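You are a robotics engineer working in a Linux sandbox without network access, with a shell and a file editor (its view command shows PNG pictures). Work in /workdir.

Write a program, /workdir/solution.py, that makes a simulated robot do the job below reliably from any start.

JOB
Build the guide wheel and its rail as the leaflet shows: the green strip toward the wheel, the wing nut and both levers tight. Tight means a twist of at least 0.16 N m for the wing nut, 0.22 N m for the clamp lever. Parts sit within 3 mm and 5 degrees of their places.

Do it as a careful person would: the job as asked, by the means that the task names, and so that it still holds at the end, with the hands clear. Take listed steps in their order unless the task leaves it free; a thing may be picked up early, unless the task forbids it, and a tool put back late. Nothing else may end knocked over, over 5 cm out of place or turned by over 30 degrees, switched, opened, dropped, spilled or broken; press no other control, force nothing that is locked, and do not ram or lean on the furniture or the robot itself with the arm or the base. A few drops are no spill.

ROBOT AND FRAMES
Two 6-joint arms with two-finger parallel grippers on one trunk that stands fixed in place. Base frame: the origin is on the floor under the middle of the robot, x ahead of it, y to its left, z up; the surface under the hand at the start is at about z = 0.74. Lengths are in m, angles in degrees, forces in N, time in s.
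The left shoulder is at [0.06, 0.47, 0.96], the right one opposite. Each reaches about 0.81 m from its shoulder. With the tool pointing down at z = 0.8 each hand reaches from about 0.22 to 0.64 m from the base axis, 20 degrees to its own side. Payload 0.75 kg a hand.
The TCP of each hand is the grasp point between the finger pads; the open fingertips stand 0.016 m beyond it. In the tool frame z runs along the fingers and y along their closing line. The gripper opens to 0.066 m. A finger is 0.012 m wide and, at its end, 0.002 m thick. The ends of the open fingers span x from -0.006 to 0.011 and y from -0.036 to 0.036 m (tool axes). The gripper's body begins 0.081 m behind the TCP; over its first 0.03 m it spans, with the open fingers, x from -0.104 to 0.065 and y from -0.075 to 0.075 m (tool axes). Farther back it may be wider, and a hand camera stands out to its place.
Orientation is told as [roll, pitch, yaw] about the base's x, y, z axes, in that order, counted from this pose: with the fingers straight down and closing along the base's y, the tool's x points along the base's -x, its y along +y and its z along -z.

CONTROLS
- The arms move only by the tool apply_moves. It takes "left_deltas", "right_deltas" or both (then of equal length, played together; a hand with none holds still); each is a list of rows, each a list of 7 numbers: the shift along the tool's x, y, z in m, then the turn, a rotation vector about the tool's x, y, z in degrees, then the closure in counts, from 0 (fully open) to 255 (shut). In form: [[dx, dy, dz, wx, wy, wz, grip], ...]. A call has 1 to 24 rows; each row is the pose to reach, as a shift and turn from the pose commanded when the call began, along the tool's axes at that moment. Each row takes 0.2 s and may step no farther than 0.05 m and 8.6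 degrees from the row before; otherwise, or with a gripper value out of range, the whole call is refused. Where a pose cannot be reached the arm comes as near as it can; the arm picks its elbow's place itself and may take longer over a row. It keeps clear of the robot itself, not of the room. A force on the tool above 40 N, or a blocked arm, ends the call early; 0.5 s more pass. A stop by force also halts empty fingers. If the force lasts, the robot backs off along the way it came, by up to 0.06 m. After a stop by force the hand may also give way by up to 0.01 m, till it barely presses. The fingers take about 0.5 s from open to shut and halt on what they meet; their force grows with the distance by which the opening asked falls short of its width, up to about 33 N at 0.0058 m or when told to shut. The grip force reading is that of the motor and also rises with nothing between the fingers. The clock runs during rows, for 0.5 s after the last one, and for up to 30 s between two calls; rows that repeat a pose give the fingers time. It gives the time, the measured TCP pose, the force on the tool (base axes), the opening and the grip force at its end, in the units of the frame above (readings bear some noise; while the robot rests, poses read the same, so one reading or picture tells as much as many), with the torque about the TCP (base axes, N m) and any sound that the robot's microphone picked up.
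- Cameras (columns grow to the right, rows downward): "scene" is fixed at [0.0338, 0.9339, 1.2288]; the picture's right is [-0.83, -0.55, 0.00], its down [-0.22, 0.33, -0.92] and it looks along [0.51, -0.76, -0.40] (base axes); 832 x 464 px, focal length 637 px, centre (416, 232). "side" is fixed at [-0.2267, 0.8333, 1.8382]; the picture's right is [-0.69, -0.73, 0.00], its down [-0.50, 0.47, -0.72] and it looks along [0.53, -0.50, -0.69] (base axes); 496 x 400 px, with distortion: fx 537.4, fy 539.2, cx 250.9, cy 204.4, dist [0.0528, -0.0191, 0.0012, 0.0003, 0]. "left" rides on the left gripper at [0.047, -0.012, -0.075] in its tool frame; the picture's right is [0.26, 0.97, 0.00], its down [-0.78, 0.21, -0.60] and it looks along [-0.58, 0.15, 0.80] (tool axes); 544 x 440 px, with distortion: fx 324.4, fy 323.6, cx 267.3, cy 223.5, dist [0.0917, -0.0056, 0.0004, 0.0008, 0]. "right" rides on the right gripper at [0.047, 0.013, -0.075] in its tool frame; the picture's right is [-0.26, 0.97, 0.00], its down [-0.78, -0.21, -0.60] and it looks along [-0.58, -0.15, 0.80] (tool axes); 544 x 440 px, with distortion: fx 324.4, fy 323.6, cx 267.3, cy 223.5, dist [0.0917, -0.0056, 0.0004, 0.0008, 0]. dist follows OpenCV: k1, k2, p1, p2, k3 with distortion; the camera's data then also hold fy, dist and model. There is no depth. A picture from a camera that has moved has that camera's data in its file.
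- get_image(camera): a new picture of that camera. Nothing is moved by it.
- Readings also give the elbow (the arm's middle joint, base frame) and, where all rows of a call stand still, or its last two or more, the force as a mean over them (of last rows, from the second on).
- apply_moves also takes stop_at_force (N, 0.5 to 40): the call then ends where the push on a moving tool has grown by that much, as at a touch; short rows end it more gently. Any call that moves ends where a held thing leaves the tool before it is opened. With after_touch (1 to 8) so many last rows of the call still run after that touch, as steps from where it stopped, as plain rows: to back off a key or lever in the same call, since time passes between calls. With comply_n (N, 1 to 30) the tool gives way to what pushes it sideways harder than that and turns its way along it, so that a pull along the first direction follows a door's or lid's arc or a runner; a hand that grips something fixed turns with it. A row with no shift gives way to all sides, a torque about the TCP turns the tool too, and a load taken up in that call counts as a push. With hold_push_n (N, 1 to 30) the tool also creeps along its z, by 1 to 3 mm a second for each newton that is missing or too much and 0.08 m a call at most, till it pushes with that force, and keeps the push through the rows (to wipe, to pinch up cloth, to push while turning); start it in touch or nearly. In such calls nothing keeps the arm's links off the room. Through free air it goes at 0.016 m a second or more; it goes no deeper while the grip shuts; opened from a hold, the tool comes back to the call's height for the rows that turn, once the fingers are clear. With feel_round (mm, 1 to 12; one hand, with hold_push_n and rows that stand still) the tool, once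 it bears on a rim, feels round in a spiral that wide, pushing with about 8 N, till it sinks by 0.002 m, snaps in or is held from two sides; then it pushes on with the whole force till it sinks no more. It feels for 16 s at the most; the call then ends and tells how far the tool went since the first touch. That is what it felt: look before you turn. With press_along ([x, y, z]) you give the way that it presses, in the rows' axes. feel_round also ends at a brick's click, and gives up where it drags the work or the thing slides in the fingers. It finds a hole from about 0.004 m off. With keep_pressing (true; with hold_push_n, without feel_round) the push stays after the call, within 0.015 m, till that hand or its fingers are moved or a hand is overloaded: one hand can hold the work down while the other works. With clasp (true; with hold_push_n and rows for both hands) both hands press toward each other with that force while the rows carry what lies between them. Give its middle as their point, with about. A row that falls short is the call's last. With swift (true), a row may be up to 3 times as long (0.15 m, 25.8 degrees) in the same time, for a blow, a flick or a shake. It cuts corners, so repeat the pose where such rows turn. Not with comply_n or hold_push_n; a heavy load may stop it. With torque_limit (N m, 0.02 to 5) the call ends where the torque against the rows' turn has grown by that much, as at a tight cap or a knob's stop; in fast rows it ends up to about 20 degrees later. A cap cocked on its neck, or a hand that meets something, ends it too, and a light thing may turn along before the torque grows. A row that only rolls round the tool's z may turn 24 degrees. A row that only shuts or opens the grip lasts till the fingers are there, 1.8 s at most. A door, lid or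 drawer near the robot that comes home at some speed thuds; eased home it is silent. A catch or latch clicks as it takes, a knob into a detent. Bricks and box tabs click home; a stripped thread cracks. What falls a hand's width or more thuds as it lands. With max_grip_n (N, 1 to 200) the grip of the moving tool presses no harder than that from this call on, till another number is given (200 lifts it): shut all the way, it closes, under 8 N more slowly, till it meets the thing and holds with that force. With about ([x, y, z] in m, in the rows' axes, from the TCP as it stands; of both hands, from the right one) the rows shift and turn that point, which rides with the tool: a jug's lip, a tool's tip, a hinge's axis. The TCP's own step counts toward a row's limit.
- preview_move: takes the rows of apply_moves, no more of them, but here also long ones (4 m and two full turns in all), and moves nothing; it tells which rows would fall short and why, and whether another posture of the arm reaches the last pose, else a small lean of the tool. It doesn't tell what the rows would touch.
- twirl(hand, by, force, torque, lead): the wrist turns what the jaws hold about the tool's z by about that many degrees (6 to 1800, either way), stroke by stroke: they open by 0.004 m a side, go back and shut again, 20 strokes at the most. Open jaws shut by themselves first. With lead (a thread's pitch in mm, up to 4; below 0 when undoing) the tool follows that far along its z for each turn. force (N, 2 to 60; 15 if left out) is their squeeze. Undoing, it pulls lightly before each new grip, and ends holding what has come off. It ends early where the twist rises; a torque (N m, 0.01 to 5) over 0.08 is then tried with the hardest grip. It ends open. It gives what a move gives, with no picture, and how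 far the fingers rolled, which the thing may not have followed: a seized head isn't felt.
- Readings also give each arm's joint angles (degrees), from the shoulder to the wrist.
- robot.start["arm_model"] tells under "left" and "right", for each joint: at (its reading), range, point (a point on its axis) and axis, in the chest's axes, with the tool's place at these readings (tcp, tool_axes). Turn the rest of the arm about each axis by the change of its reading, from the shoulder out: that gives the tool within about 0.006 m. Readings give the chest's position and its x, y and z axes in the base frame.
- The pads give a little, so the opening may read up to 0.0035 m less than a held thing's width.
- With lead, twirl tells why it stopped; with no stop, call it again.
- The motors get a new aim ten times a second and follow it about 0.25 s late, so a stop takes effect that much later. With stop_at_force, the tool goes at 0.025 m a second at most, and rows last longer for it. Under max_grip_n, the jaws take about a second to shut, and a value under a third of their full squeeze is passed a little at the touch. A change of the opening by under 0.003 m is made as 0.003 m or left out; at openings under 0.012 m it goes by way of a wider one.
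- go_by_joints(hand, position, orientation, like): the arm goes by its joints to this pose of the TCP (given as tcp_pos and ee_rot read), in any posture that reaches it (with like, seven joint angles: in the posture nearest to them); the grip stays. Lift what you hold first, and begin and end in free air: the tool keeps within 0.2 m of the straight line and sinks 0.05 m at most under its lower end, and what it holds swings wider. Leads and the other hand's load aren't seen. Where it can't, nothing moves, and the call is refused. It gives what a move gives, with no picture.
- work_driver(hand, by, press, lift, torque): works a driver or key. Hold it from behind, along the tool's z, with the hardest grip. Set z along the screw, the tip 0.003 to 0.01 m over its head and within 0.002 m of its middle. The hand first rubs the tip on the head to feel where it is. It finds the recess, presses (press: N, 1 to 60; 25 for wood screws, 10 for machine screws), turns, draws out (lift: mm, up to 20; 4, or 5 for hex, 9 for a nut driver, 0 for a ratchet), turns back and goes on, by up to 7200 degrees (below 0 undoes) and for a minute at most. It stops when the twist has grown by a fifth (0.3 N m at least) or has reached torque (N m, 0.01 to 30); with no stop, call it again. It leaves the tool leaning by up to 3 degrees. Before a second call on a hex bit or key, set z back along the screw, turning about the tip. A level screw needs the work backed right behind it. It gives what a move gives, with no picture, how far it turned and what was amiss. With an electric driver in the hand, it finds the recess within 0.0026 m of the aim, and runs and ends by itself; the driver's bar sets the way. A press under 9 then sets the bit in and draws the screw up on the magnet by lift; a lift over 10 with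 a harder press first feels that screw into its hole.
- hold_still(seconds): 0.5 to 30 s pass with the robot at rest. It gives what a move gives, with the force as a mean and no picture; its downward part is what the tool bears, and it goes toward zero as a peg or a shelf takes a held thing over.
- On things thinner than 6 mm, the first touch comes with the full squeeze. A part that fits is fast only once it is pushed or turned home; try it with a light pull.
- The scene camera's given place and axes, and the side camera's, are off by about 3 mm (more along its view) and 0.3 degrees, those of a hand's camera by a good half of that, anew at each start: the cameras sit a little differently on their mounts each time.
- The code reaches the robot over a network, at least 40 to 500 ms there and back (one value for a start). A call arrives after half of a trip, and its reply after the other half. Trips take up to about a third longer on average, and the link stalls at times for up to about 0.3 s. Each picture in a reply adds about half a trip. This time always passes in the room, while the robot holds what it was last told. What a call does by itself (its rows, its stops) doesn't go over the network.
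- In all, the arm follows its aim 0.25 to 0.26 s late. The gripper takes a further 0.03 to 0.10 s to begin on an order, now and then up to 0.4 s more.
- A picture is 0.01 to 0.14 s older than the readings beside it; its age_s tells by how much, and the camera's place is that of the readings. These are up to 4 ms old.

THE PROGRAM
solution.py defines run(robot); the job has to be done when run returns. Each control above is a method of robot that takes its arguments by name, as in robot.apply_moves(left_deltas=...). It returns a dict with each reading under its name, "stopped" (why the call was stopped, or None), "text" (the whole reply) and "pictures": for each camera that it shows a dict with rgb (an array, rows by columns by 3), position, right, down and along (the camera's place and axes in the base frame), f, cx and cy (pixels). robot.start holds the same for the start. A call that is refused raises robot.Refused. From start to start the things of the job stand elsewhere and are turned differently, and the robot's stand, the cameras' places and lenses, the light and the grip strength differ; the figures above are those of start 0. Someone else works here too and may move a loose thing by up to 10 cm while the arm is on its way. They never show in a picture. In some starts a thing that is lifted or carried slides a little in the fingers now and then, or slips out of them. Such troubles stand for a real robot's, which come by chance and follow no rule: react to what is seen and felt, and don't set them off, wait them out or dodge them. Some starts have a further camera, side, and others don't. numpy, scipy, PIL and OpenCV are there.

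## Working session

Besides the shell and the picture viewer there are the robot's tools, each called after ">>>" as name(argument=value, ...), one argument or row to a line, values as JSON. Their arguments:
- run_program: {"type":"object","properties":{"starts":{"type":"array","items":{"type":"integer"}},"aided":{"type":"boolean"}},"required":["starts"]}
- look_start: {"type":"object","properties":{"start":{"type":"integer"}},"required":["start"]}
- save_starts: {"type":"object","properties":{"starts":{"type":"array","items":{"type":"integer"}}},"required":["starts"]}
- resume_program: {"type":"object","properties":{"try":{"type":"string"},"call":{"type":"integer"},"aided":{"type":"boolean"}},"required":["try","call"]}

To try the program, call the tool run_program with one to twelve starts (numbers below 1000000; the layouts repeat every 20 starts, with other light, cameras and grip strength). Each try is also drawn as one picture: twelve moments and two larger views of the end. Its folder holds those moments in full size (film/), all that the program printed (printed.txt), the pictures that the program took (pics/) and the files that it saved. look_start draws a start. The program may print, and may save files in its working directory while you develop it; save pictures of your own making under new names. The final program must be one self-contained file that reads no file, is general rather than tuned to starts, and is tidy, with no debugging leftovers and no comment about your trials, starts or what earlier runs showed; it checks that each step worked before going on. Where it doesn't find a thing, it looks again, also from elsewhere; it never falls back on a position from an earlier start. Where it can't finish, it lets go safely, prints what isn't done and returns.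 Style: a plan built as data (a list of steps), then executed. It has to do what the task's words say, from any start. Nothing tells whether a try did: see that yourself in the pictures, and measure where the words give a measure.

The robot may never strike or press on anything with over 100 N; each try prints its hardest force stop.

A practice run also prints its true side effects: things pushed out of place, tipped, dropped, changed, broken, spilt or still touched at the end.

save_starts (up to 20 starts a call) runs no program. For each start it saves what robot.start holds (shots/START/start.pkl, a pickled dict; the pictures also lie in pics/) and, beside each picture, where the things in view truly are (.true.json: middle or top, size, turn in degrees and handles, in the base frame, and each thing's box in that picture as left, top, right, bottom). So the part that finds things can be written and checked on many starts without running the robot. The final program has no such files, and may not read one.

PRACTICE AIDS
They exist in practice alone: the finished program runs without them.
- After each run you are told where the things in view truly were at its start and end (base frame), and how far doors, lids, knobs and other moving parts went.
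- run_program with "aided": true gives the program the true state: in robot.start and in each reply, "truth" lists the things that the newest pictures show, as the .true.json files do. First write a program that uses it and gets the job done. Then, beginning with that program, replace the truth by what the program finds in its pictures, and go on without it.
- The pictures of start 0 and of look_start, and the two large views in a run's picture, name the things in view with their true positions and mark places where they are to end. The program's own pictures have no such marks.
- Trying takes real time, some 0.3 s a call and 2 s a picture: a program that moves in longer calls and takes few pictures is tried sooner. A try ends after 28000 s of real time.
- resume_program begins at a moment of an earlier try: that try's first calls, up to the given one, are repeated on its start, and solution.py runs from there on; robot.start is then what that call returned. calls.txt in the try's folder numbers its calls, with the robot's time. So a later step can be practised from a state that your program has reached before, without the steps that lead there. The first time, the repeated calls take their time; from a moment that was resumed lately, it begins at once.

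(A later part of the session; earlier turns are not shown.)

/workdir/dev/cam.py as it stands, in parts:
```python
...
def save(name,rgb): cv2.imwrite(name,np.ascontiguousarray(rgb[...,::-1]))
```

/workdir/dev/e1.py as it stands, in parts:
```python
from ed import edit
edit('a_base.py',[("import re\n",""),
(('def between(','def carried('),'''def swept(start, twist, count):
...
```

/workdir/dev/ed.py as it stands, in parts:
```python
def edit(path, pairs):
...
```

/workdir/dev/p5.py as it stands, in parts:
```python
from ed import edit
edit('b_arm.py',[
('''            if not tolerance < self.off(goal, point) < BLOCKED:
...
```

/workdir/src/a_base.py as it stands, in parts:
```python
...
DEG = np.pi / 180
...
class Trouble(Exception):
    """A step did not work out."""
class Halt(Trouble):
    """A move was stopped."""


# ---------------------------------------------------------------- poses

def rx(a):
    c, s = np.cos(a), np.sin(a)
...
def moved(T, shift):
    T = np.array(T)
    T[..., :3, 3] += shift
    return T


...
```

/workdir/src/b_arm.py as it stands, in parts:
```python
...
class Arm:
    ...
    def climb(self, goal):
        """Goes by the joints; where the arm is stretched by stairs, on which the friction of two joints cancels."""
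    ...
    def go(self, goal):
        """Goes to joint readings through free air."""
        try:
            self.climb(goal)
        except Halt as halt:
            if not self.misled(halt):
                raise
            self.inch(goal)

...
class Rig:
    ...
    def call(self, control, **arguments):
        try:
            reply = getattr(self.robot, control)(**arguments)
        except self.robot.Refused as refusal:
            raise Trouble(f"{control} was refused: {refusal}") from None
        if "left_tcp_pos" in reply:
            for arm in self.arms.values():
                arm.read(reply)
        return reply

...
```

```bash
cd /workdir/dev && cat > p7.py <<'EOF'
from ed import edit
edit('a_base.py',[('''    """A move was stopped."""
''','''    """A move was stopped."""


class Refusal(Trouble):
    """A call was refused, and nothing has moved."""
''')])
edit('b_arm.py',[
('''            raise Trouble(f"{control} was refused: {refusal}") from None''','''            raise Refusal(f"{control} was refused: {refusal}") from None'''),
('''        """Goes to joint readings through free air."""
        try:
            self.climb(goal)
''','''        """Goes to joint readings through free air, in shorter legs if a long one is refused."""
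        try:
            self.climb(goal)
        except Refusal:
            if np.abs(goal - self.aim).max() < 20 * DEG:
                raise
            self.go((self.aim + goal) / 2)
            self.go(goal)
'''),
])
EOF
python3 p7.py; cd ..; python3 dev/build.py; sed -n 18,204p src/a_base.py | head -190; ls runs/051_start201/*.pkl | tr '\n' ' '; grep -n "checkpoint" runs/051_start201/log.txt | tail -6; grep -A14 "TROUBLE.*refused" runs/051_start201/log.txt | cut -c1-170
```

```text
/workdir/solution.py 2277 lines; longest 129


class Halt(Trouble):
    """A move was stopped."""


class Refusal(Trouble):
    """A call was refused, and nothing has moved."""


# ---------------------------------------------------------------- poses

def rx(a):
    c, s = np.cos(a), np.sin(a)
    return np.array([[1, 0, 0], [0, c, -s], [0, s, c]])


def ry(a):
    c, s = np.cos(a), np.sin(a)
    return np.array([[c, 0, s], [0, 1, 0], [-s, 0, c]])


def rz(a):
    c, s = np.cos(a), np.sin(a)
    return np.array([[c, -s, 0], [s, c, 0], [0, 0, 1]])


def rot(vector):
    return cv2.Rodrigues(np.array(vector, float))[0]


def rotvec(R):
    v = np.array([R[2, 1] - R[1, 2], R[0, 2] - R[2, 0], R[1, 0] - R[0, 1]]) / 2
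    sine, cosine = np.linalg.norm(v), (np.trace(R) - 1) / 2
    if cosine < -0.9:
        return cv2.Rodrigues(np.ascontiguousarray(R))[0].ravel()
    return v * np.arctan2(sine, cosine) / max(sine, 1e-12)


def pose(p=(0, 0, 0), R=np.eye(3)):
    T = np.eye(4)
    T[:3, :3], T[:3, 3] = R, p
    return T


def inv(T):
    return pose(-T[:3, :3].T @ T[:3, 3], T[:3, :3].T)


def put(T, points):
    return np.asarray(points, float) @ T[:3, :3].T + T[:3, 3]


def moved(T, shift):
    T = np.array(T)
    T[..., :3, 3] += shift
    return T


def raised(T, height):
    return moved(T, UP * height)


def backed(T, distance):
    return T @ pose([0, 0, -distance])


def twisted(T, twist):
    """T turned about its own origin by twist[:3] and shifted by twist[3:], in base axes."""
    return pose(T[:3, 3] + twist[3:], rot(twist[:3]) @ T[:3, :3])


def twist_to(A, B):
    return np.r_[rotvec(B[:3, :3] @ A[:3, :3].T), B[:3, 3] - A[:3, 3]]


def swept(start, twist, count):
    return np.array([twisted(start, twist * (i + 1) / count) for i in range(count)])


def steps_for(twist, step, turn=6 * DEG):
    return int(max(np.linalg.norm(twist[3:]) / step, np.linalg.norm(twist[:3]) / turn)) + 1


def between(start, goal, step, count=None):
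    """Poses on the straight way from start to goal: so many, or else in steps no longer than the given one."""
    twist = twist_to(start, goal)
    return swept(start, twist, count or steps_for(twist, step))


def through(corners, step):
    """Poses on the straight ways from each corner to the next."""
    return np.array([T for a, b in itertools.pairwise(corners) for T in between(a, b, step)])


def nearest(poses, T):
    """Which of the poses is most like T."""
    return int(np.argmin([np.linalg.norm(twist_to(other, T) * [0.1, 0.1, 0.1, 1, 1, 1]) for other in poses]))


def carried(lever):
    """Maps a twist about one point to the same twist about the point that lies lever from it."""
    M = np.eye(6)
    M[3:, :3] = np.cross(np.eye(3), lever).T
    return M


def unit(v):
    v = np.asarray(v, float)
    return v / (np.sqrt(v ** 2 @ np.ones(v.shape[-1]))[..., None] + 1e-12)


def wrap(angle, period=2 * np.pi):
    return (angle + period / 2) % period - period / 2


def yaw_of(T):
    return np.arctan2(T[1, 0], T[0, 0])


def tilt_of(T):
    return np.arccos(np.clip(T[2, 2], -1, 1))


def spread(turn, shift):
    """Covariance of a twist from standard deviations in degrees and millimetres."""
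    return np.diag(np.r_[np.ones(3) * turn * DEG, np.ones(3) * shift * MM] ** 2)


# ---------------------------------------------------------------- arm geometry

TOOL_DOWN = np.diag([-1.0, 1.0, -1.0])
FLANGE = np.array([[0, 0, 1.0], [0, 1, 0], [-1, 0, 0]])
UPPER_ARM, FOREARM, HAND = np.array([0.05955, 0, 0.3]), 0.3, 0.1997
REACH = 0.602
JOINT_LOW = np.array([-172, -101, -80, -172, 4, -172]) * DEG
JOINT_HIGH = np.array([172, 69.8, 85, 172, 123, 172]) * DEG
JAW = 0.066
CAMERA_MOUNT = {"left": pose([0.04715, -0.01246, -0.0753], rot([-0.5447, -0.4193, 1.2642])),
                "right": pose([0.04715, 0.01246, -0.0753], rot([-0.4488, -0.5830, 1.7603]))}


def chain(shoulder, q):
    """Tool pose, joint axes and points on them."""
    R1 = rz(q[0])
    R2 = R1 @ ry(q[1])
    R3 = R2 @ ry(q[2])
    R5 = R3 @ rx(q[3]) @ ry(q[4])
    elbow = shoulder + R2 @ UPPER_ARM
    wrist = elbow + FOREARM * R3[:, 0]
    axes = np.array([UP, R1[:, 1], R1[:, 1], R3[:, 0], R5[:, 1], R5[:, 0]])
    points = np.array([shoulder, shoulder, elbow, wrist, wrist, wrist])
    return pose(wrist + HAND * R5[:, 0], R5 @ rx(q[5]) @ FLANGE), axes, points


def jacobian(axes, points, at):
    return np.vstack([axes.T, np.cross(axes, at - points).T])


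def postures(shoulder, T, reach=REACH):
    """Joint angles, elbow up and wrist bent forward, for one tool pose or many; not a number if out of reach."""
    x, y, z = np.moveaxis(T[..., :3, 3] - HAND * T[..., :3, 2] - shoulder, -1, 0)
    out, upper = np.hypot(x, y), np.linalg.norm(UPPER_ARM)
    span = np.hypot(out, z)
    span = np.where((span > 0.12) & (span < reach), span, np.nan)
    rise = np.arctan2(z, out) + np.arccos((upper ** 2 + span ** 2 - FOREARM ** 2) / (2 * upper * span))
    q0, q1 = np.arctan2(y, x), np.pi / 2 - rise - np.arctan2(UPPER_ARM[0], UPPER_ARM[2])
    dip = np.arctan2(upper * np.sin(rise) - z, out - upper * np.cos(rise))
    along = np.stack([np.cos(q0) * np.cos(dip), np.sin(q0) * np.cos(dip), -np.sin(dip)], -1)
    across = np.stack([-np.sin(q0), np.cos(q0), 0 * q0], -1)
    M = np.stack([along, across, np.cross(along, across)], -2) @ T[..., :3, :3] @ FLANGE.T
    q3, q4 = np.arctan2(M[..., 1, 0], -M[..., 2, 0]), np.arccos(np.clip(M[..., 0, 0], -1, 1))
    return np.stack([q0, q1, dip - q1, q3, q4, np.arctan2(M[..., 0, 1], M[..., 0, 2])], -1)


def weight_arms(axes, points, T):
    """Lever arms that the weights of upper arm, forearm and hand have about each joint."""
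    down = np.cross(axes, UP)
    return np.c_[(down @ (points[2] - points[1])) * [1, 1, 0, 0, 0, 0],
                 (down @ (points[3] - points[2])) * [1, 1, 1, 0, 0, 0],
                 down @ (T[:3, 3] - points[3])]


def euler(R):
    M = R @ TOOL_DOWN
    return np.array([np.arctan2(M[2, 1], M[2, 2]), -np.arcsin(np.clip(M[2, 0], -1, 1)), np.arctan2(M[1, 0], M[0, 0])])

runs/051_start201/pics.pkl runs/051_start201/s00.pkl runs/051_start201/s01.pkl runs/051_start201/s02.pkl runs/051_start201/s03.pkl runs/051_start201/s04.pkl runs/051_start201/s05.pkl runs/051_start201/s06.pkl runs/051_start201/s07.pkl runs/051_start201/s08.pkl runs/051_start201/s09.pkl runs/051_start201/s10.pkl runs/051_start201/s11.pkl runs/051_start201/s12.pkl runs/051_start201/s13.pkl runs/051_start201/s14.pkl runs/051_start201/s15.pkl runs/051_start201/s16.pkl runs/051_start201/s17.pkl runs/051_start201/s18.pkl runs/051_start201/s19.pkl runs/051_start201/shots.pkl 1074:checkpoint s14 1196
1216:checkpoint s15 1358
1446:checkpoint s16 1593
1522:checkpoint s17 1679
1767:checkpoint s18 1929
1775:checkpoint s19 1936
TROUBLE n1243 start the left lever go_by_joints was refused: it found no way there; nothing moved < call:243 call:19 order:122 leg:134 climb:147
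carry      r n1244 t1726 tcp [ 476.8 -260.5  821.6] err [ 63.9 -30.8  29.6] [  3.6  -0.5 -33.6] F [21.7, 8.7, -5.1] T [-0.03, 0.3, 0.05] w 0.0308  part [ 460.8 -260.2   8
carry      r n1245 t1729 tcp [ 411.2 -231.9  787.3] err [-1.7 -2.2 -4.7] [-0.6  0.5  0. ] F [15.7, 10.2, -7.7] T [-0.1, 0.31, -0.11] w 0.0308  part [ 397.6 -240.6   46.5]
   see 99 s159 hold lever 0.66/90 [-0.4 -0.3  0.2] [ 0.1 -0.1 -0.2] sd [0.17 0.2  0.35] at [ 397.8 -240.7  786.8] yaw 123
lay        r n1248 t1733 tcp [ 412.8 -229.3  770.6] err [-0.   0.4  0.4] [-0.   0.1  0.1] F [-9.9, -6.0, 4.1] T [-0.23, 0.22, 0.09] w 0.0308  part [ 399.4 -238.    29.5]
lay        r n1249 t1734 tcp [ 413.5 -229.   761.6] err [0.7 0.7 0.4] [0.1 0.  0.1] F [-7.0, -5.9, 4.0] T [-0.2, 0.21, 0.03] w 0.0308  part [ 400.1 -237.8   20.4]
go relax r n1250 [ 35.  57. -26.  -2.  98.   8.] [ 0.41 -0.23  0.78] |F| 4 
jaws       r n1251 t1737 tcp [ 413.6 -229.1  761.4] err [ 0.1 -0.1 -0.2] [ 0. -0. -0.] F [-2.2, -2.4, -0.5] T [0.19, -0.23, -0.02] w 0.0418  part [ 400.1 -237.8   20.2]
release    r n1252 t1739 tcp [ 439.1 -205.9  825.1] err [ 0.3 -0.8  0.6] [-0.1 -0.1 -0.2] F [-15.8, -10.6, 1.6] T [0.15, -0.21, 0.01] w 0.0418 
jaws       r n1253 t1741 tcp [ 439.5 -206.2  825.4] err [ 0.7 -1.1  0.9] [-0.3 -0.1 -0. ] F [-15.2, -10.0, 1.8] T [0.22, -0.17, -0.06] w 0.0657 
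   see 100 s160 lying lever 0.71/101 [ 1.1 -0.3 -0.4] [-0.4  1.8 -2.2] sd [0.12 0.2  0.7 ] at [ 399.6 -235.9  758.9] yaw 122
go travel r n1256 [ 36.  59. -44.  -2. 114.   8.] [ 0.44 -0.21  0.85] |F| 5 
go travel r n1257 [ 35.  41. -44.  -2. 114.   8.] [ 0.45 -0.2   1.  ] |F| 6 
go travel r n1258 [ 36.  40. -44.  -2. 114.   8.] [ 0.45 -0.2   0.98] |F| 6 
go travel r n1259 [ 41.  40. -28.  -0. 107.   5.] [ 0.39 -0.19  0.92] |F| 4 
```

```bash
cd /workdir && python3 -c "import solution" && cp solution.py dev/solution_v2.py
```

```text
(no output)
```

>>> run_program(
  starts=[1001,1002,1004,1006,1009,1012,1016,1017,1035,1038,1031,1020],
)

```text
start 1001: the program ran to its end; ended at 2471 s after 1769 calls; force stops 7, the hardest at 40 N; side effects: none; picture: runs/061_start1001/film.png
truly, at the start (base frame, m): bronze bush middle [0.505, -0.484, 0.747], turned 120.0 degrees; wheel disc middle [0.492, 0.289, 0.765], turned -103.0 degrees; wheel tyre middle [0.765, 0.254, 0.758], turned 116.0 degrees; wheel hub middle [0.553, 0.521, 0.759], turned 110.0 degrees; ball bearing middle [0.412, -0.514, 0.748], turned 119.0 degrees; black spacer middle [0.64, 0.201, 0.746], turned -174.0 degrees; guide rail middle [0.408, -0.152, 0.748], turned 104.0 degrees; post sleeve middle [0.543, -0.222, 0.761], turned 30.0 degrees; post sleeve middle [0.663, -0.497, 0.761], turned -7.0 degrees; wing nut middle [0.36, 0.237, 0.752], turned 108.0 degrees; clamp lever middle [0.723, -0.207, 0.752], turned 92.0 degrees; clamp lever middle [0.681, -0.385, 0.752], turned -28.0 degrees
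truly, at the end (base frame, m): bronze bush middle [0.53, -0.01, 0.771], turned -118.0 degrees; wheel disc middle [0.53, -0.01, 0.803], turned 137.0 degrees; wheel tyre middle [0.531, -0.01, 0.799], turned 55.0 degrees; wheel hub middle [0.53, -0.01, 0.816], turned 22.0 degrees; ball bearing middle [0.53, -0.01, 0.836], turned -94.0 degrees; black spacer middle [0.53, -0.01, 0.85], turned 165.0 degrees; guide rail middle [0.631, -0.01, 0.8], turned -90.0 degrees; post sleeve middle [0.635, 0.105, 0.771], turned 20.0 degrees; post sleeve middle [0.635, -0.125, 0.771], turned 23.0 degrees; wing nut middle [0.53, -0.01, 0.869], turned -10.0 degrees; clamp lever middle [0.624, -0.105, 0.829], turned 117.0 degrees; clamp lever middle [0.652, 0.12, 0.829], turned 41.0 degrees
put the bush on the axle: the bush does not sit on its seat
The guide wheel and its rail are built.

start 1002: the program ran to its end; ended at 2280 s after 1549 calls; force stops 5, the hardest at 40 N; side effects: none; picture: runs/061_start1002/film.png
truly, at the start (base frame, m): bronze bush middle [0.58, -0.268, 0.747], turned -70.0 degrees; wheel disc middle [0.392, 0.325, 0.765], turned -13.0 degrees; wheel tyre middle [0.329, 0.074, 0.758], turned 161.0 degrees; wheel hub middle [0.584, 0.489, 0.759], turned 122.0 degrees; ball bearing middle [0.268, -0.089, 0.748], turned 169.0 degrees; black spacer middle [0.52, 0.264, 0.746], turned -101.0 degrees; guide rail middle [0.433, -0.172, 0.748], turned -3.0 degrees; post sleeve middle [0.318, -0.279, 0.761], turned -62.0 degrees; post sleeve middle [0.353, -0.369, 0.761], turned -85.0 degrees; wing nut middle [0.376, 0.537, 0.752], turned -133.0 degrees; clamp lever middle [0.462, -0.275, 0.752], turned 175.0 degrees; clamp lever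 middle [0.687, -0.32, 0.752], turned -35.0 degrees; leaflet middle [0.741, 0.019, 0.873], turned -83.0 degrees
truly, at the end (base frame, m): bronze bush middle [0.43, 0.04, 0.771], turned -70.0 degrees; wheel disc middle [0.43, 0.04, 0.803], turned 7.0 degrees; wheel tyre middle [0.431, 0.041, 0.799], turned -72.0 degrees; wheel hub middle [0.431, 0.04, 0.816], turned 71.0 degrees; ball bearing middle [0.43, 0.04, 0.836], turned -108.0 degrees; black spacer middle [0.43, 0.04, 0.85], turned -101.0 degrees; guide rail middle [0.531, 0.041, 0.8], turned -90.0 degrees; post sleeve middle [0.536, 0.155, 0.771], turned -93.0 degrees; post sleeve middle [0.536, -0.075, 0.771], turned -165.0 degrees; wing nut middle [0.43, 0.04, 0.869], turned -75.0 degrees; clamp lever middle [0.557, 0.149, 0.829], turned -15.0 degrees; clamp lever middle [0.518, -0.059, 0.829], turned 137.0 degrees
put the disc on the axle: the disc is not where it was
put the rail on the studs: the rail does not lie on its sleeves
The guide wheel and its rail are built.

start 1004: the program ran to its end; ended at 2176 s after 1620 calls; force stops 8, the hardest at 50 N; side effects: none; picture: runs/061_start1004/film.png
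truly, at the start (base frame, m): bronze bush middle [0.663, -0.509, 0.747], turned 120.0 degrees; wheel disc middle [0.365, 0.197, 0.765], turned 33.0 degrees; wheel tyre middle [0.558, 0.135, 0.758], turned -104.0 degrees; wheel hub middle [0.718, 0.281, 0.759], turned 83.0 degrees; ball bearing middle [0.314, -0.367, 0.748], turned 113.0 degrees; black spacer middle [0.256, 0.368, 0.746], turned 164.0 degrees; guide rail middle [0.472, -0.305, 0.748], turned 0.0 degrees; post sleeve middle [0.511, -0.523, 0.761], turned 166.0 degrees; post sleeve middle [0.363, -0.452, 0.761], turned 105.0 degrees; wing nut middle [0.317, 0.443, 0.752], turned -51.0 degrees; clamp lever middle [0.39, -0.563, 0.752], turned -15.0 degrees; clamp lever middle [0.478, -0.378, 0.752], turned -11.0 degrees
truly, at the end (base frame, m): bronze bush middle [0.43, -0.11, 0.771], turned -140.0 degrees; wheel disc middle [0.43, -0.11, 0.803], turned 124.0 degrees; wheel tyre middle [0.431, -0.11, 0.799], turned -82.0 degrees; wheel hub middle [0.43, -0.11, 0.816], turned 42.0 degrees; ball bearing middle [0.43, -0.11, 0.836], turned -108.0 degrees; black spacer middle [0.43, -0.11, 0.85], turned -125.0 degrees; guide rail middle [0.531, -0.11, 0.8], turned -90.0 degrees; post sleeve middle [0.536, 0.005, 0.771], turned 136.0 degrees; post sleeve middle [0.535, -0.225, 0.771], turned 69.0 degrees; wing nut middle [0.43, -0.11, 0.869], turned 137.0 degrees; clamp lever middle [0.545, 0.026, 0.829], turned 64.0 degrees; clamp lever middle [0.513, -0.231, 0.829], turned -165.0 degrees
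put the spacer on the axle: the spacer is not where it was
The guide wheel and its rail are built.

start 1006: the program ran to its end; ended at 2077 s after 1602 calls; force stops 3, the hardest at 40 N; side effects: none; picture: runs/061_start1006/film.png
truly, at the start (base frame, m): bronze bush middle [0.538, -0.392, 0.747], turned -93.0 degrees; wheel disc middle [0.343, 0.253, 0.765], turned -130.0 degrees; wheel tyre middle [0.548, 0.269, 0.758], turned -176.0 degrees; wheel hub middle [0.673, 0.432, 0.759], turned -154.0 degrees; ball bearing middle [0.367, -0.364, 0.748], turned -95.0 degrees; black spacer middle [0.391, 0.467, 0.746], turned 11.0 degrees; guide rail middle [0.487, -0.24, 0.748], turned -2.0 degrees; post sleeve middle [0.658, -0.442, 0.761], turned -178.0 degrees; post sleeve middle [0.463, -0.376, 0.761], turned -100.0 degrees; wing nut middle [0.489, 0.461, 0.752], turned 56.0 degrees; clamp lever middle [0.331, -0.134, 0.752], turned 89.0 degrees; clamp lever middle [0.612, -0.079, 0.752], turned -42.0 degrees
truly, at the end (base frame, m): bronze bush middle [0.43, -0.01, 0.771], turned -13.0 degrees; wheel disc middle [0.43, -0.01, 0.803], turned 144.0 degrees; wheel tyre middle [0.43, -0.011, 0.799], turned -155.0 degrees; wheel hub middle [0.43, -0.011, 0.816], turned 157.0 degrees; ball bearing middle [0.43, -0.01, 0.836], turned 35.0 degrees; black spacer middle [0.43, -0.01, 0.85], turned -97.0 degrees; guide rail middle [0.531, -0.01, 0.8], turned -90.0 degrees; post sleeve middle [0.536, 0.105, 0.771], turned -123.0 degrees; post sleeve middle [0.535, -0.125, 0.771], turned -29.0 degrees; wing nut middle [0.43, -0.01, 0.869], turned -20.0 degrees; clamp lever middle [0.557, 0.1, 0.829], turned -13.0 degrees; clamp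 lever middle [0.514, -0.116, 0.829], turned 158.0 degrees
make way for the rail: stopped in row 4 (right hand): the held thing left the tool; the commanded pose is now the measured one
The guide wheel and its rail are built.

start 1009: the program ran to its end; ended at 2185 s after 1675 calls; force stops 4, the hardest at 40 N; side effects: none; picture: runs/061_start1009/film.png
truly, at the start (base frame, m): bronze bush middle [0.386, -0.363, 0.747], turned -75.0 degrees; wheel disc middle [0.334, 0.302, 0.765], turned 146.0 degrees; wheel tyre middle [0.632, 0.203, 0.758], turned 98.0 degrees; wheel hub middle [0.558, 0.407, 0.759], turned 177.0 degrees; ball bearing middle [0.57, -0.487, 0.748], turned 46.0 degrees; black spacer middle [0.375, 0.466, 0.746], turned -76.0 degrees; guide rail middle [0.452, -0.2, 0.748], turned -9.0 degrees; post sleeve middle [0.642, -0.155, 0.761], turned -46.0 degrees; post sleeve middle [0.35, -0.292, 0.761], turned -67.0 degrees; wing nut middle [0.306, 0.449, 0.752], turned 0.0 degrees; clamp lever middle [0.312, -0.098, 0.752], turned 34.0 degrees; clamp lever middle [0.371, -0.473, 0.752], turned -44.0 degrees
truly, at the end (base frame, m): bronze bush middle [0.43, -0.01, 0.771], turned 55.0 degrees; wheel disc middle [0.43, -0.01, 0.803], turned 47.0 degrees; wheel tyre middle [0.431, -0.01, 0.799], turned 59.0 degrees; wheel hub middle [0.43, -0.01, 0.816], turned 126.0 degrees; ball bearing middle [0.43, -0.01, 0.836], turned 99.0 degrees; black spacer middle [0.43, -0.01, 0.85], turned 152.0 degrees; guide rail middle [0.531, -0.01, 0.8], turned -90.0 degrees; post sleeve middle [0.535, 0.105, 0.771], turned -122.0 degrees; post sleeve middle [0.536, -0.125, 0.771], turned 23.0 degrees; wing nut middle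 [0.43, -0.01, 0.869], turned 130.0 degrees; clamp lever middle [0.556, 0.096, 0.829], turned -24.0 degrees; clamp lever middle [0.514, -0.116, 0.829], turned 158.0 degrees
put a sleeve on the left stud: the sleeve has slipped out
The guide wheel and its rail are built.

start 1012: the program ran to its end; ended at 1969 s after 1608 calls; force stops 3, the hardest at 40 N; side effects: none; picture: runs/061_start1012/film.png
truly, at the start (base frame, m): bronze bush middle [0.311, -0.014, 0.747], turned -96.0 degrees; wheel disc middle [0.32, 0.31, 0.765], turned -90.0 degrees; wheel tyre middle [0.561, 0.269, 0.758], turned -114.0 degrees; wheel hub middle [0.338, 0.487, 0.759], turned 11.0 degrees; ball bearing middle [0.39, -0.378, 0.748], turned -111.0 degrees; black spacer middle [0.453, 0.369, 0.746], turned 114.0 degrees; guide rail middle [0.455, -0.156, 0.748], turned 0.0 degrees; post sleeve middle [0.616, -0.093, 0.761], turned 95.0 degrees; post sleeve middle [0.663, -0.376, 0.761], turned 21.0 degrees; wing nut middle [0.591, 0.403, 0.752], turned 110.0 degrees; clamp lever middle [0.461, -0.251, 0.752], turned 130.0 degrees; clamp lever middle [0.344, -0.264, 0.752], turned -92.0 degrees
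truly, at the end (base frame, m): bronze bush middle [0.43, 0.04, 0.771], turned -146.0 degrees; wheel disc middle [0.43, 0.04, 0.803], turned -16.0 degrees; wheel tyre middle [0.43, 0.04, 0.799], turned -132.0 degrees; wheel hub middle [0.431, 0.04, 0.816], turned 54.0 degrees; ball bearing middle [0.43, 0.04, 0.836], turned -132.0 degrees; black spacer middle [0.43, 0.04, 0.85], turned 173.0 degrees; guide rail middle [0.531, 0.041, 0.8], turned -90.0 degrees; post sleeve middle [0.535, -0.074, 0.771], turned 115.0 degrees; post sleeve middle [0.535, 0.155, 0.771], turned 150.0 degrees; wing nut middle [0.43, 0.04, 0.869], turned 131.0 degrees; clamp lever middle [0.557, 0.149, 0.829], turned -17.0 degrees; clamp lever middle [0.516, -0.061, 0.829], turned 144.0 degrees
put a sleeve on the left stud: stopped in row 5 (left hand): the held thing left the tool; the commanded pose is now the measured one
put the rail on the studs: stopped in row 9 (right hand): the held thing left the tool; the commanded pose is now the measured one
The guide wheel and its rail are built.

start 1016: the program ran to its end; ended at 1924 s after 1535 calls; force stops 2, the hardest at 40 N; side effects: none; picture: runs/061_start1016/film.png
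truly, at the start (base frame, m): bronze bush middle [0.362, -0.051, 0.747], turned -101.0 degrees; wheel disc middle [0.368, 0.131, 0.765], turned 31.0 degrees; wheel tyre middle [0.56, 0.182, 0.758], turned 91.0 degrees; wheel hub middle [0.665, 0.362, 0.759], turned 121.0 degrees; ball bearing middle [0.343, -0.412, 0.748], turned 55.0 degrees; black spacer middle [0.564, 0.43, 0.746], turned 164.0 degrees; guide rail middle [0.562, -0.275, 0.748], turned 179.0 degrees; post sleeve middle [0.334, -0.512, 0.761], turned -92.0 degrees; post sleeve middle [0.41, -0.395, 0.761], turned 86.0 degrees; wing nut middle [0.416, 0.282, 0.752], turned -88.0 degrees; clamp lever middle [0.459, -0.553, 0.752], turned -90.0 degrees; clamp lever middle [0.641, -0.423, 0.752], turned 14.0 degrees
truly, at the end (base frame, m): bronze bush middle [0.48, -0.06, 0.771], turned -85.0 degrees; wheel disc middle [0.48, -0.06, 0.803], turned 132.0 degrees; wheel tyre middle [0.48, -0.06, 0.799], turned 99.0 degrees; wheel hub middle [0.48, -0.06, 0.816], turned 102.0 degrees; ball bearing middle [0.48, -0.059, 0.836], turned -5.0 degrees; black spacer middle [0.48, -0.06, 0.85], turned 153.0 degrees; guide rail middle [0.581, -0.059, 0.8], turned -90.0 degrees; post sleeve middle [0.585, -0.175, 0.771], turned -153.0 degrees; post sleeve middle [0.585, 0.055, 0.771], turned 114.0 degrees; wing nut middle [0.48, -0.06, 0.869], turned -19.0 degrees; clamp lever middle [0.565, -0.163, 0.829], turned 149.0 degrees; clamp lever middle [0.608, 0.054, 0.829], turned -2.0 degrees
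put a sleeve on the left stud: the sleeve is not where it was
The guide wheel and its rail are built.

start 1017: the program ran to its end; ended at 1988 s after 1654 calls; force stops 6, the hardest at 43 N; side effects: none; picture: runs/061_start1017/film.png
truly, at the start (base frame, m): bronze bush middle [0.693, -0.186, 0.747], turned 34.0 degrees; wheel disc middle [0.402, 0.271, 0.765], turned 164.0 degrees; wheel tyre middle [0.601, 0.579, 0.758], turned 177.0 degrees; wheel hub middle [0.607, 0.278, 0.759], turned 88.0 degrees; ball bearing middle [0.357, -0.128, 0.748], turned -132.0 degrees; black spacer middle [0.385, 0.43, 0.746], turned 79.0 degrees; guide rail middle [0.551, -0.451, 0.748], turned 178.0 degrees; post sleeve middle [0.453, -0.139, 0.761], turned -77.0 degrees; post sleeve middle [0.459, -0.375, 0.761], turned -177.0 degrees; wing nut middle [0.368, 0.581, 0.752], turned -88.0 degrees; clamp lever middle [0.366, -0.022, 0.752], turned 74.0 degrees; clamp lever middle [0.55, -0.225, 0.752], turned -35.0 degrees
truly, at the end (base frame, m): bronze bush middle [0.48, 0.04, 0.771], turned 75.0 degrees; wheel disc middle [0.48, 0.04, 0.803], turned 113.0 degrees; wheel tyre middle [0.48, 0.04, 0.799], turned 97.0 degrees; wheel hub middle [0.48, 0.04, 0.816], turned 69.0 degrees; ball bearing middle [0.48, 0.04, 0.836], turned -114.0 degrees; black spacer middle [0.48, 0.04, 0.85], turned -51.0 degrees; guide rail middle [0.581, 0.04, 0.8], turned -90.0 degrees; post sleeve middle [0.585, 0.155, 0.771], turned -75.0 degrees; post sleeve middle [0.585, -0.075, 0.771], turned 153.0 degrees; wing nut middle [0.48, 0.04, 0.869], turned 171.0 degrees; clamp lever middle [0.608, 0.152, 0.829], turned -8.0 degrees; clamp lever middle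 [0.572, -0.056, 0.829], turned 126.0 degrees
The guide wheel and its rail are built.

start 1035: the program ran to its end; ended at 2131 s after 1649 calls; force stops 3, the hardest at 42 N; side effects: none; picture: runs/061_start1035/film.png
truly, at the start (base frame, m): bronze bush middle [0.373, -0.23, 0.747], turned 175.0 degrees; wheel disc middle [0.424, 0.345, 0.765], turned -90.0 degrees; wheel tyre middle [0.611, 0.269, 0.758], turned 44.0 degrees; wheel hub middle [0.537, 0.534, 0.759], turned 80.0 degrees; ball bearing middle [0.585, -0.259, 0.748], turned -52.0 degrees; black spacer middle [0.682, 0.412, 0.746], turned -147.0 degrees; guide rail middle [0.466, -0.16, 0.748], turned -6.0 degrees; post sleeve middle [0.37, 0.05, 0.761], turned 17.0 degrees; post sleeve middle [0.453, -0.42, 0.761], turned 161.0 degrees; wing nut middle [0.463, 0.203, 0.752], turned 179.0 degrees; clamp lever middle [0.629, -0.053, 0.757], turned 156.0 degrees; clamp lever middle [0.541, -0.381, 0.752], turned 70.0 degrees
truly, at the end (base frame, m): bronze bush middle [0.48, 0.04, 0.771], turned 96.0 degrees; wheel disc middle [0.48, 0.04, 0.803], turned 153.0 degrees; wheel tyre middle [0.481, 0.04, 0.799], turned 14.0 degrees; wheel hub middle [0.48, 0.04, 0.816], turned 11.0 degrees; ball bearing middle [0.48, 0.04, 0.836], turned -31.0 degrees; guide rail middle [0.581, 0.04, 0.8], turned -90.0 degrees; post sleeve middle [0.585, 0.155, 0.771], turned 17.0 degrees; post sleeve middle [0.585, -0.075, 0.771], turned 132.0 degrees; wing nut middle [0.48, 0.04, 0.869], turned -49.0 degrees; clamp lever middle [0.572, -0.056, 0.829], turned 124.0 degrees; clamp lever middle [0.608, 0.153, 0.829], turned -6.0 degrees
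put the disc on the axle: the disc is not where it was
The guide wheel and its rail are built.

start 1038: the program ran to its end; ended at 2201 s after 1680 calls; force stops 5, the hardest at 40 N; side effects: none; picture: runs/061_start1038/film.png
truly, at the start (base frame, m): bronze bush middle [0.538, -0.263, 0.747], turned -148.0 degrees; wheel disc middle [0.44, 0.321, 0.765], turned -83.0 degrees; wheel tyre middle [0.625, 0.254, 0.758], turned -28.0 degrees; wheel hub middle [0.634, 0.414, 0.759], turned -75.0 degrees; ball bearing middle [0.343, -0.144, 0.748], turned 99.0 degrees; black spacer middle [0.579, 0.517, 0.746], turned 156.0 degrees; guide rail middle [0.606, -0.341, 0.748], turned 177.0 degrees; post sleeve middle [0.352, -0.076, 0.761], turned 110.0 degrees; post sleeve middle [0.694, -0.225, 0.761], turned -9.0 degrees; wing nut middle [0.423, 0.455, 0.752], turned -74.0 degrees; clamp lever middle [0.63, -0.09, 0.757], turned 162.0 degrees; clamp lever middle [0.379, -0.265, 0.752], turned 98.0 degrees
truly, at the end (base frame, m): bronze bush middle [0.48, -0.009, 0.771], turned -86.0 degrees; wheel disc middle [0.48, -0.01, 0.803], turned 153.0 degrees; wheel tyre middle [0.481, -0.01, 0.799], turned -79.0 degrees; wheel hub middle [0.481, -0.01, 0.816], turned -124.0 degrees; ball bearing middle [0.48, -0.01, 0.836], turned 116.0 degrees; black spacer middle [0.48, -0.01, 0.85], turned 85.0 degrees; guide rail middle [0.58, -0.011, 0.8], turned -90.0 degrees; post sleeve middle [0.585, 0.105, 0.771], turned 136.0 degrees; post sleeve middle [0.584, -0.125, 0.771], turned 2.0 degrees; wing nut middle [0.48, -0.01, 0.869], turned -40.0 degrees; clamp lever middle [0.608, 0.104, 0.829], turned -4.0 degrees; clamp lever middle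 [0.567, -0.111, 0.829], turned 143.0 degrees
make way for the wheel: the lever is not seen well in the fingers
make way for the wheel: the lever is not where it was
put the rail on the studs: stopped in row 5 (right hand): the held thing left the tool; the commanded pose is now the measured one
The guide wheel and its rail are built.

start 1031: the program ran to its end; ended at 2315 s after 1499 calls; force stops 5, the hardest at 40 N; side effects: none; picture: runs/061_start1031/film.png
truly, at the start (base frame, m): bronze bush middle [0.28, -0.088, 0.747], turned -114.0 degrees; wheel disc middle [0.392, 0.218, 0.765], turned -71.0 degrees; wheel tyre middle [0.63, 0.223, 0.758], turned -73.0 degrees; wheel hub middle [0.694, 0.371, 0.759], turned 81.0 degrees; ball bearing middle [0.46, -0.378, 0.748], turned 73.0 degrees; black spacer middle [0.51, 0.468, 0.746], turned 172.0 degrees; guide rail middle [0.359, -0.232, 0.748], turned 87.0 degrees; post sleeve middle [0.537, -0.44, 0.761], turned -55.0 degrees; post sleeve middle [0.271, -0.269, 0.761], turned 64.0 degrees; wing nut middle [0.372, 0.404, 0.752], turned 146.0 degrees; clamp lever middle [0.558, -0.304, 0.752], turned 46.0 degrees; clamp lever middle [0.595, -0.536, 0.752], turned -88.0 degrees
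truly, at the end (base frame, m): bronze bush middle [0.43, -0.06, 0.771], turned -66.0 degrees; wheel disc middle [0.43, -0.06, 0.803], turned 175.0 degrees; wheel tyre middle [0.43, -0.06, 0.799], turned -125.0 degrees; wheel hub middle [0.43, -0.059, 0.816], turned 41.0 degrees; ball bearing middle [0.43, -0.06, 0.836], turned 155.0 degrees; black spacer middle [0.43, -0.06, 0.85], turned 83.0 degrees; guide rail middle [0.531, -0.061, 0.8], turned -90.0 degrees; post sleeve middle [0.535, 0.055, 0.771], turned 73.0 degrees; post sleeve middle [0.535, -0.174, 0.771], turned -56.0 degrees; wing nut middle [0.43, -0.06, 0.869], turned -20.0 degrees; clamp lever middle [0.514, -0.165, 0.829], turned 156.0 degrees; clamp lever middle [0.543, 0.077, 0.829], turned 71.0 degrees
The guide wheel and its rail are built.

start 1020: the program ran to its end; ended at 2475 s after 1529 calls; force stops 5, the hardest at 40 N; side effects: none; picture: runs/061_start1020/film.png
truly, at the start (base frame, m): bronze bush middle [0.598, -0.293, 0.747], turned 45.0 degrees; wheel disc middle [0.427, 0.284, 0.765], turned -8.0 degrees; wheel tyre middle [0.697, 0.313, 0.758], turned 126.0 degrees; wheel hub middle [0.612, 0.506, 0.759], turned -145.0 degrees; ball bearing middle [0.457, -0.197, 0.748], turned 131.0 degrees; black spacer middle [0.393, 0.447, 0.746], turned 92.0 degrees; guide rail middle [0.414, -0.01, 0.748], turned -73.0 degrees; post sleeve middle [0.727, -0.25, 0.761], turned 106.0 degrees; post sleeve middle [0.608, -0.159, 0.761], turned -164.0 degrees; wing nut middle [0.474, 0.48, 0.752], turned 76.0 degrees; clamp lever middle [0.533, -0.444, 0.752], turned 165.0 degrees; clamp lever middle [0.693, -0.415, 0.752], turned -139.0 degrees
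truly, at the end (base frame, m): bronze bush middle [0.53, 0.04, 0.771], turned 95.0 degrees; wheel disc middle [0.53, 0.04, 0.803], turned 34.0 degrees; wheel tyre middle [0.53, 0.04, 0.799], turned 107.0 degrees; wheel hub middle [0.53, 0.04, 0.816], turned -166.0 degrees; ball bearing middle [0.53, 0.04, 0.836], turned -120.0 degrees; black spacer middle [0.53, 0.04, 0.85], turned 151.0 degrees; guide rail middle [0.631, 0.04, 0.8], turned -90.0 degrees; post sleeve middle [0.635, -0.075, 0.771], turned 113.0 degrees; post sleeve middle [0.636, 0.155, 0.771], turned -168.0 degrees; wing nut middle [0.53, 0.04, 0.869], turned -11.0 degrees; clamp lever middle [0.643, 0.176, 0.829], turned 69.0 degrees; clamp lever middle [0.64, -0.052, 0.829], turned 78.0 degrees
The guide wheel and its rail are built.
```

```bash
cd /workdir && ls runs/061_start1035/film | tr '\n' ' '; ls runs/061_start1035/pics | grep png | wc -l; ls runs/061_start1035/pics | grep png | tail -45 | tr '\n' ' '
```

```text
00_0s.png 01_47s.png 02_90s.png 03_182s.png 04_312s.png 05_490s.png 06_690s.png 07_853s.png 08_1050s.png 09_1435s.png 10_1763s.png 11_2131s.png 177
566_left.png 570_left.png 576_left.png 580_left.png 587_left.png 590_left.png 605_left.png 611_left.png 616_left.png 629_left.png 643_left.png 656_left.png 670_left.png 683_left.png 697_left.png 710_left.png 725_left.png 739_left.png 764_left.png 792_left.png 818_left.png 840_left.png 848_right.png 855_right.png 861_right.png 865_right.png 873_right.png 877_right.png 885_right.png 895_left.png 902_left.png 907_left.png 914_left.png 919_left.png 935_left.png 939_right.png 943_right.png 947_right.png 955_right.png 959_right.png 976_right.png 980_right.png 985_right.png 989_right.png 993_right.png 
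```

View /workdir/runs/061_start1035/film.png

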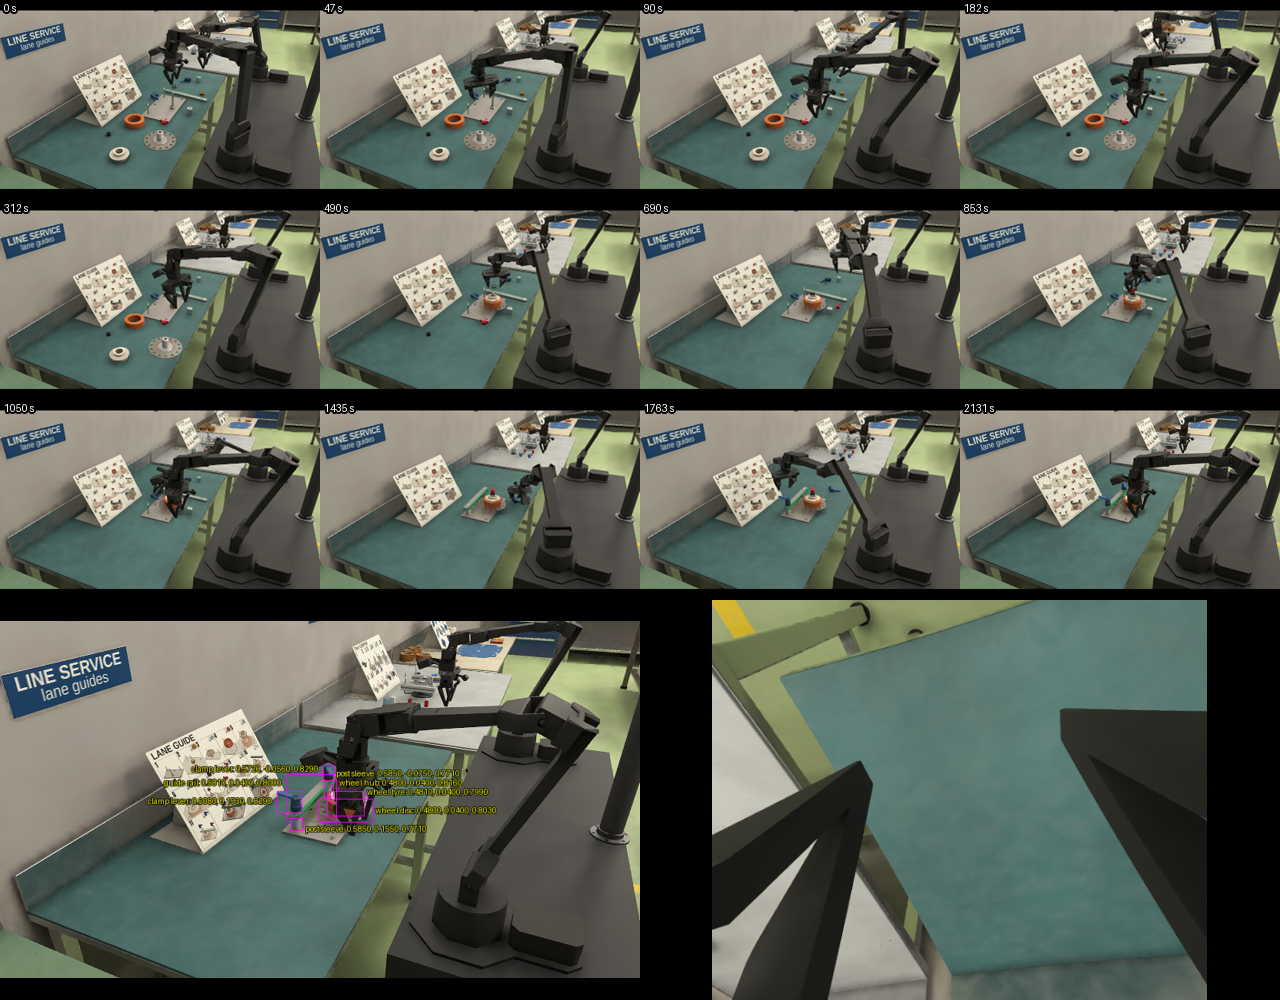

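```bash
cd /workdir; cmp solution.py dev/solution_v2.py && echo same; ls runs/061_start1035/film; ls runs/061_start1035/pics | tail -20; tail -40 runs/061_start1035/printed.txt
```

```text
same
00_0s.png
01_47s.png
02_90s.png
03_182s.png
04_312s.png
05_490s.png
06_690s.png
07_853s.png
08_1050s.png
09_1435s.png
10_1763s.png
11_2131s.png
939_right.json
939_right.png
943_right.json
943_right.png
947_right.json
947_right.png
955_right.json
955_right.png
959_right.json
959_right.png
976_right.json
976_right.png
980_right.json
980_right.png
985_right.json
985_right.png
989_right.json
989_right.png
993_right.json
993_right.png
put the disc on the axle: the disc is not where it was
The guide wheel and its rail are built.
```

View /workdir/runs/061_start1035/film/10_1763s.png

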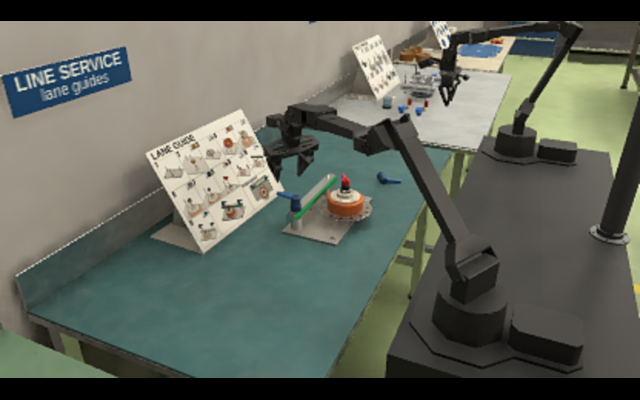

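```bash
cd /workdir; python3 - <<'E'
import glob,re
from PIL import Image, ImageDraw
fs=sorted(glob.glob('runs/061_start1035/pics/*.png'),key=lambda f:int(re.search(r'/(\d+)_',f).group(1)))
fs=fs[-20:]
W,H=408,330
im=Image.new('RGB',(W*5,H*4))
for i,f in enumerate(fs):
    p=Image.open(f).convert('RGB').resize((W,H))
    ImageDraw.Draw(p).text((4,4),f.split('/')[-1],fill=(255,255,0))
    im.paste(p,((i%5)*W,(i//5)*H))
im.save('dev/last_1035.png')
E
```

```text
(no output)
```

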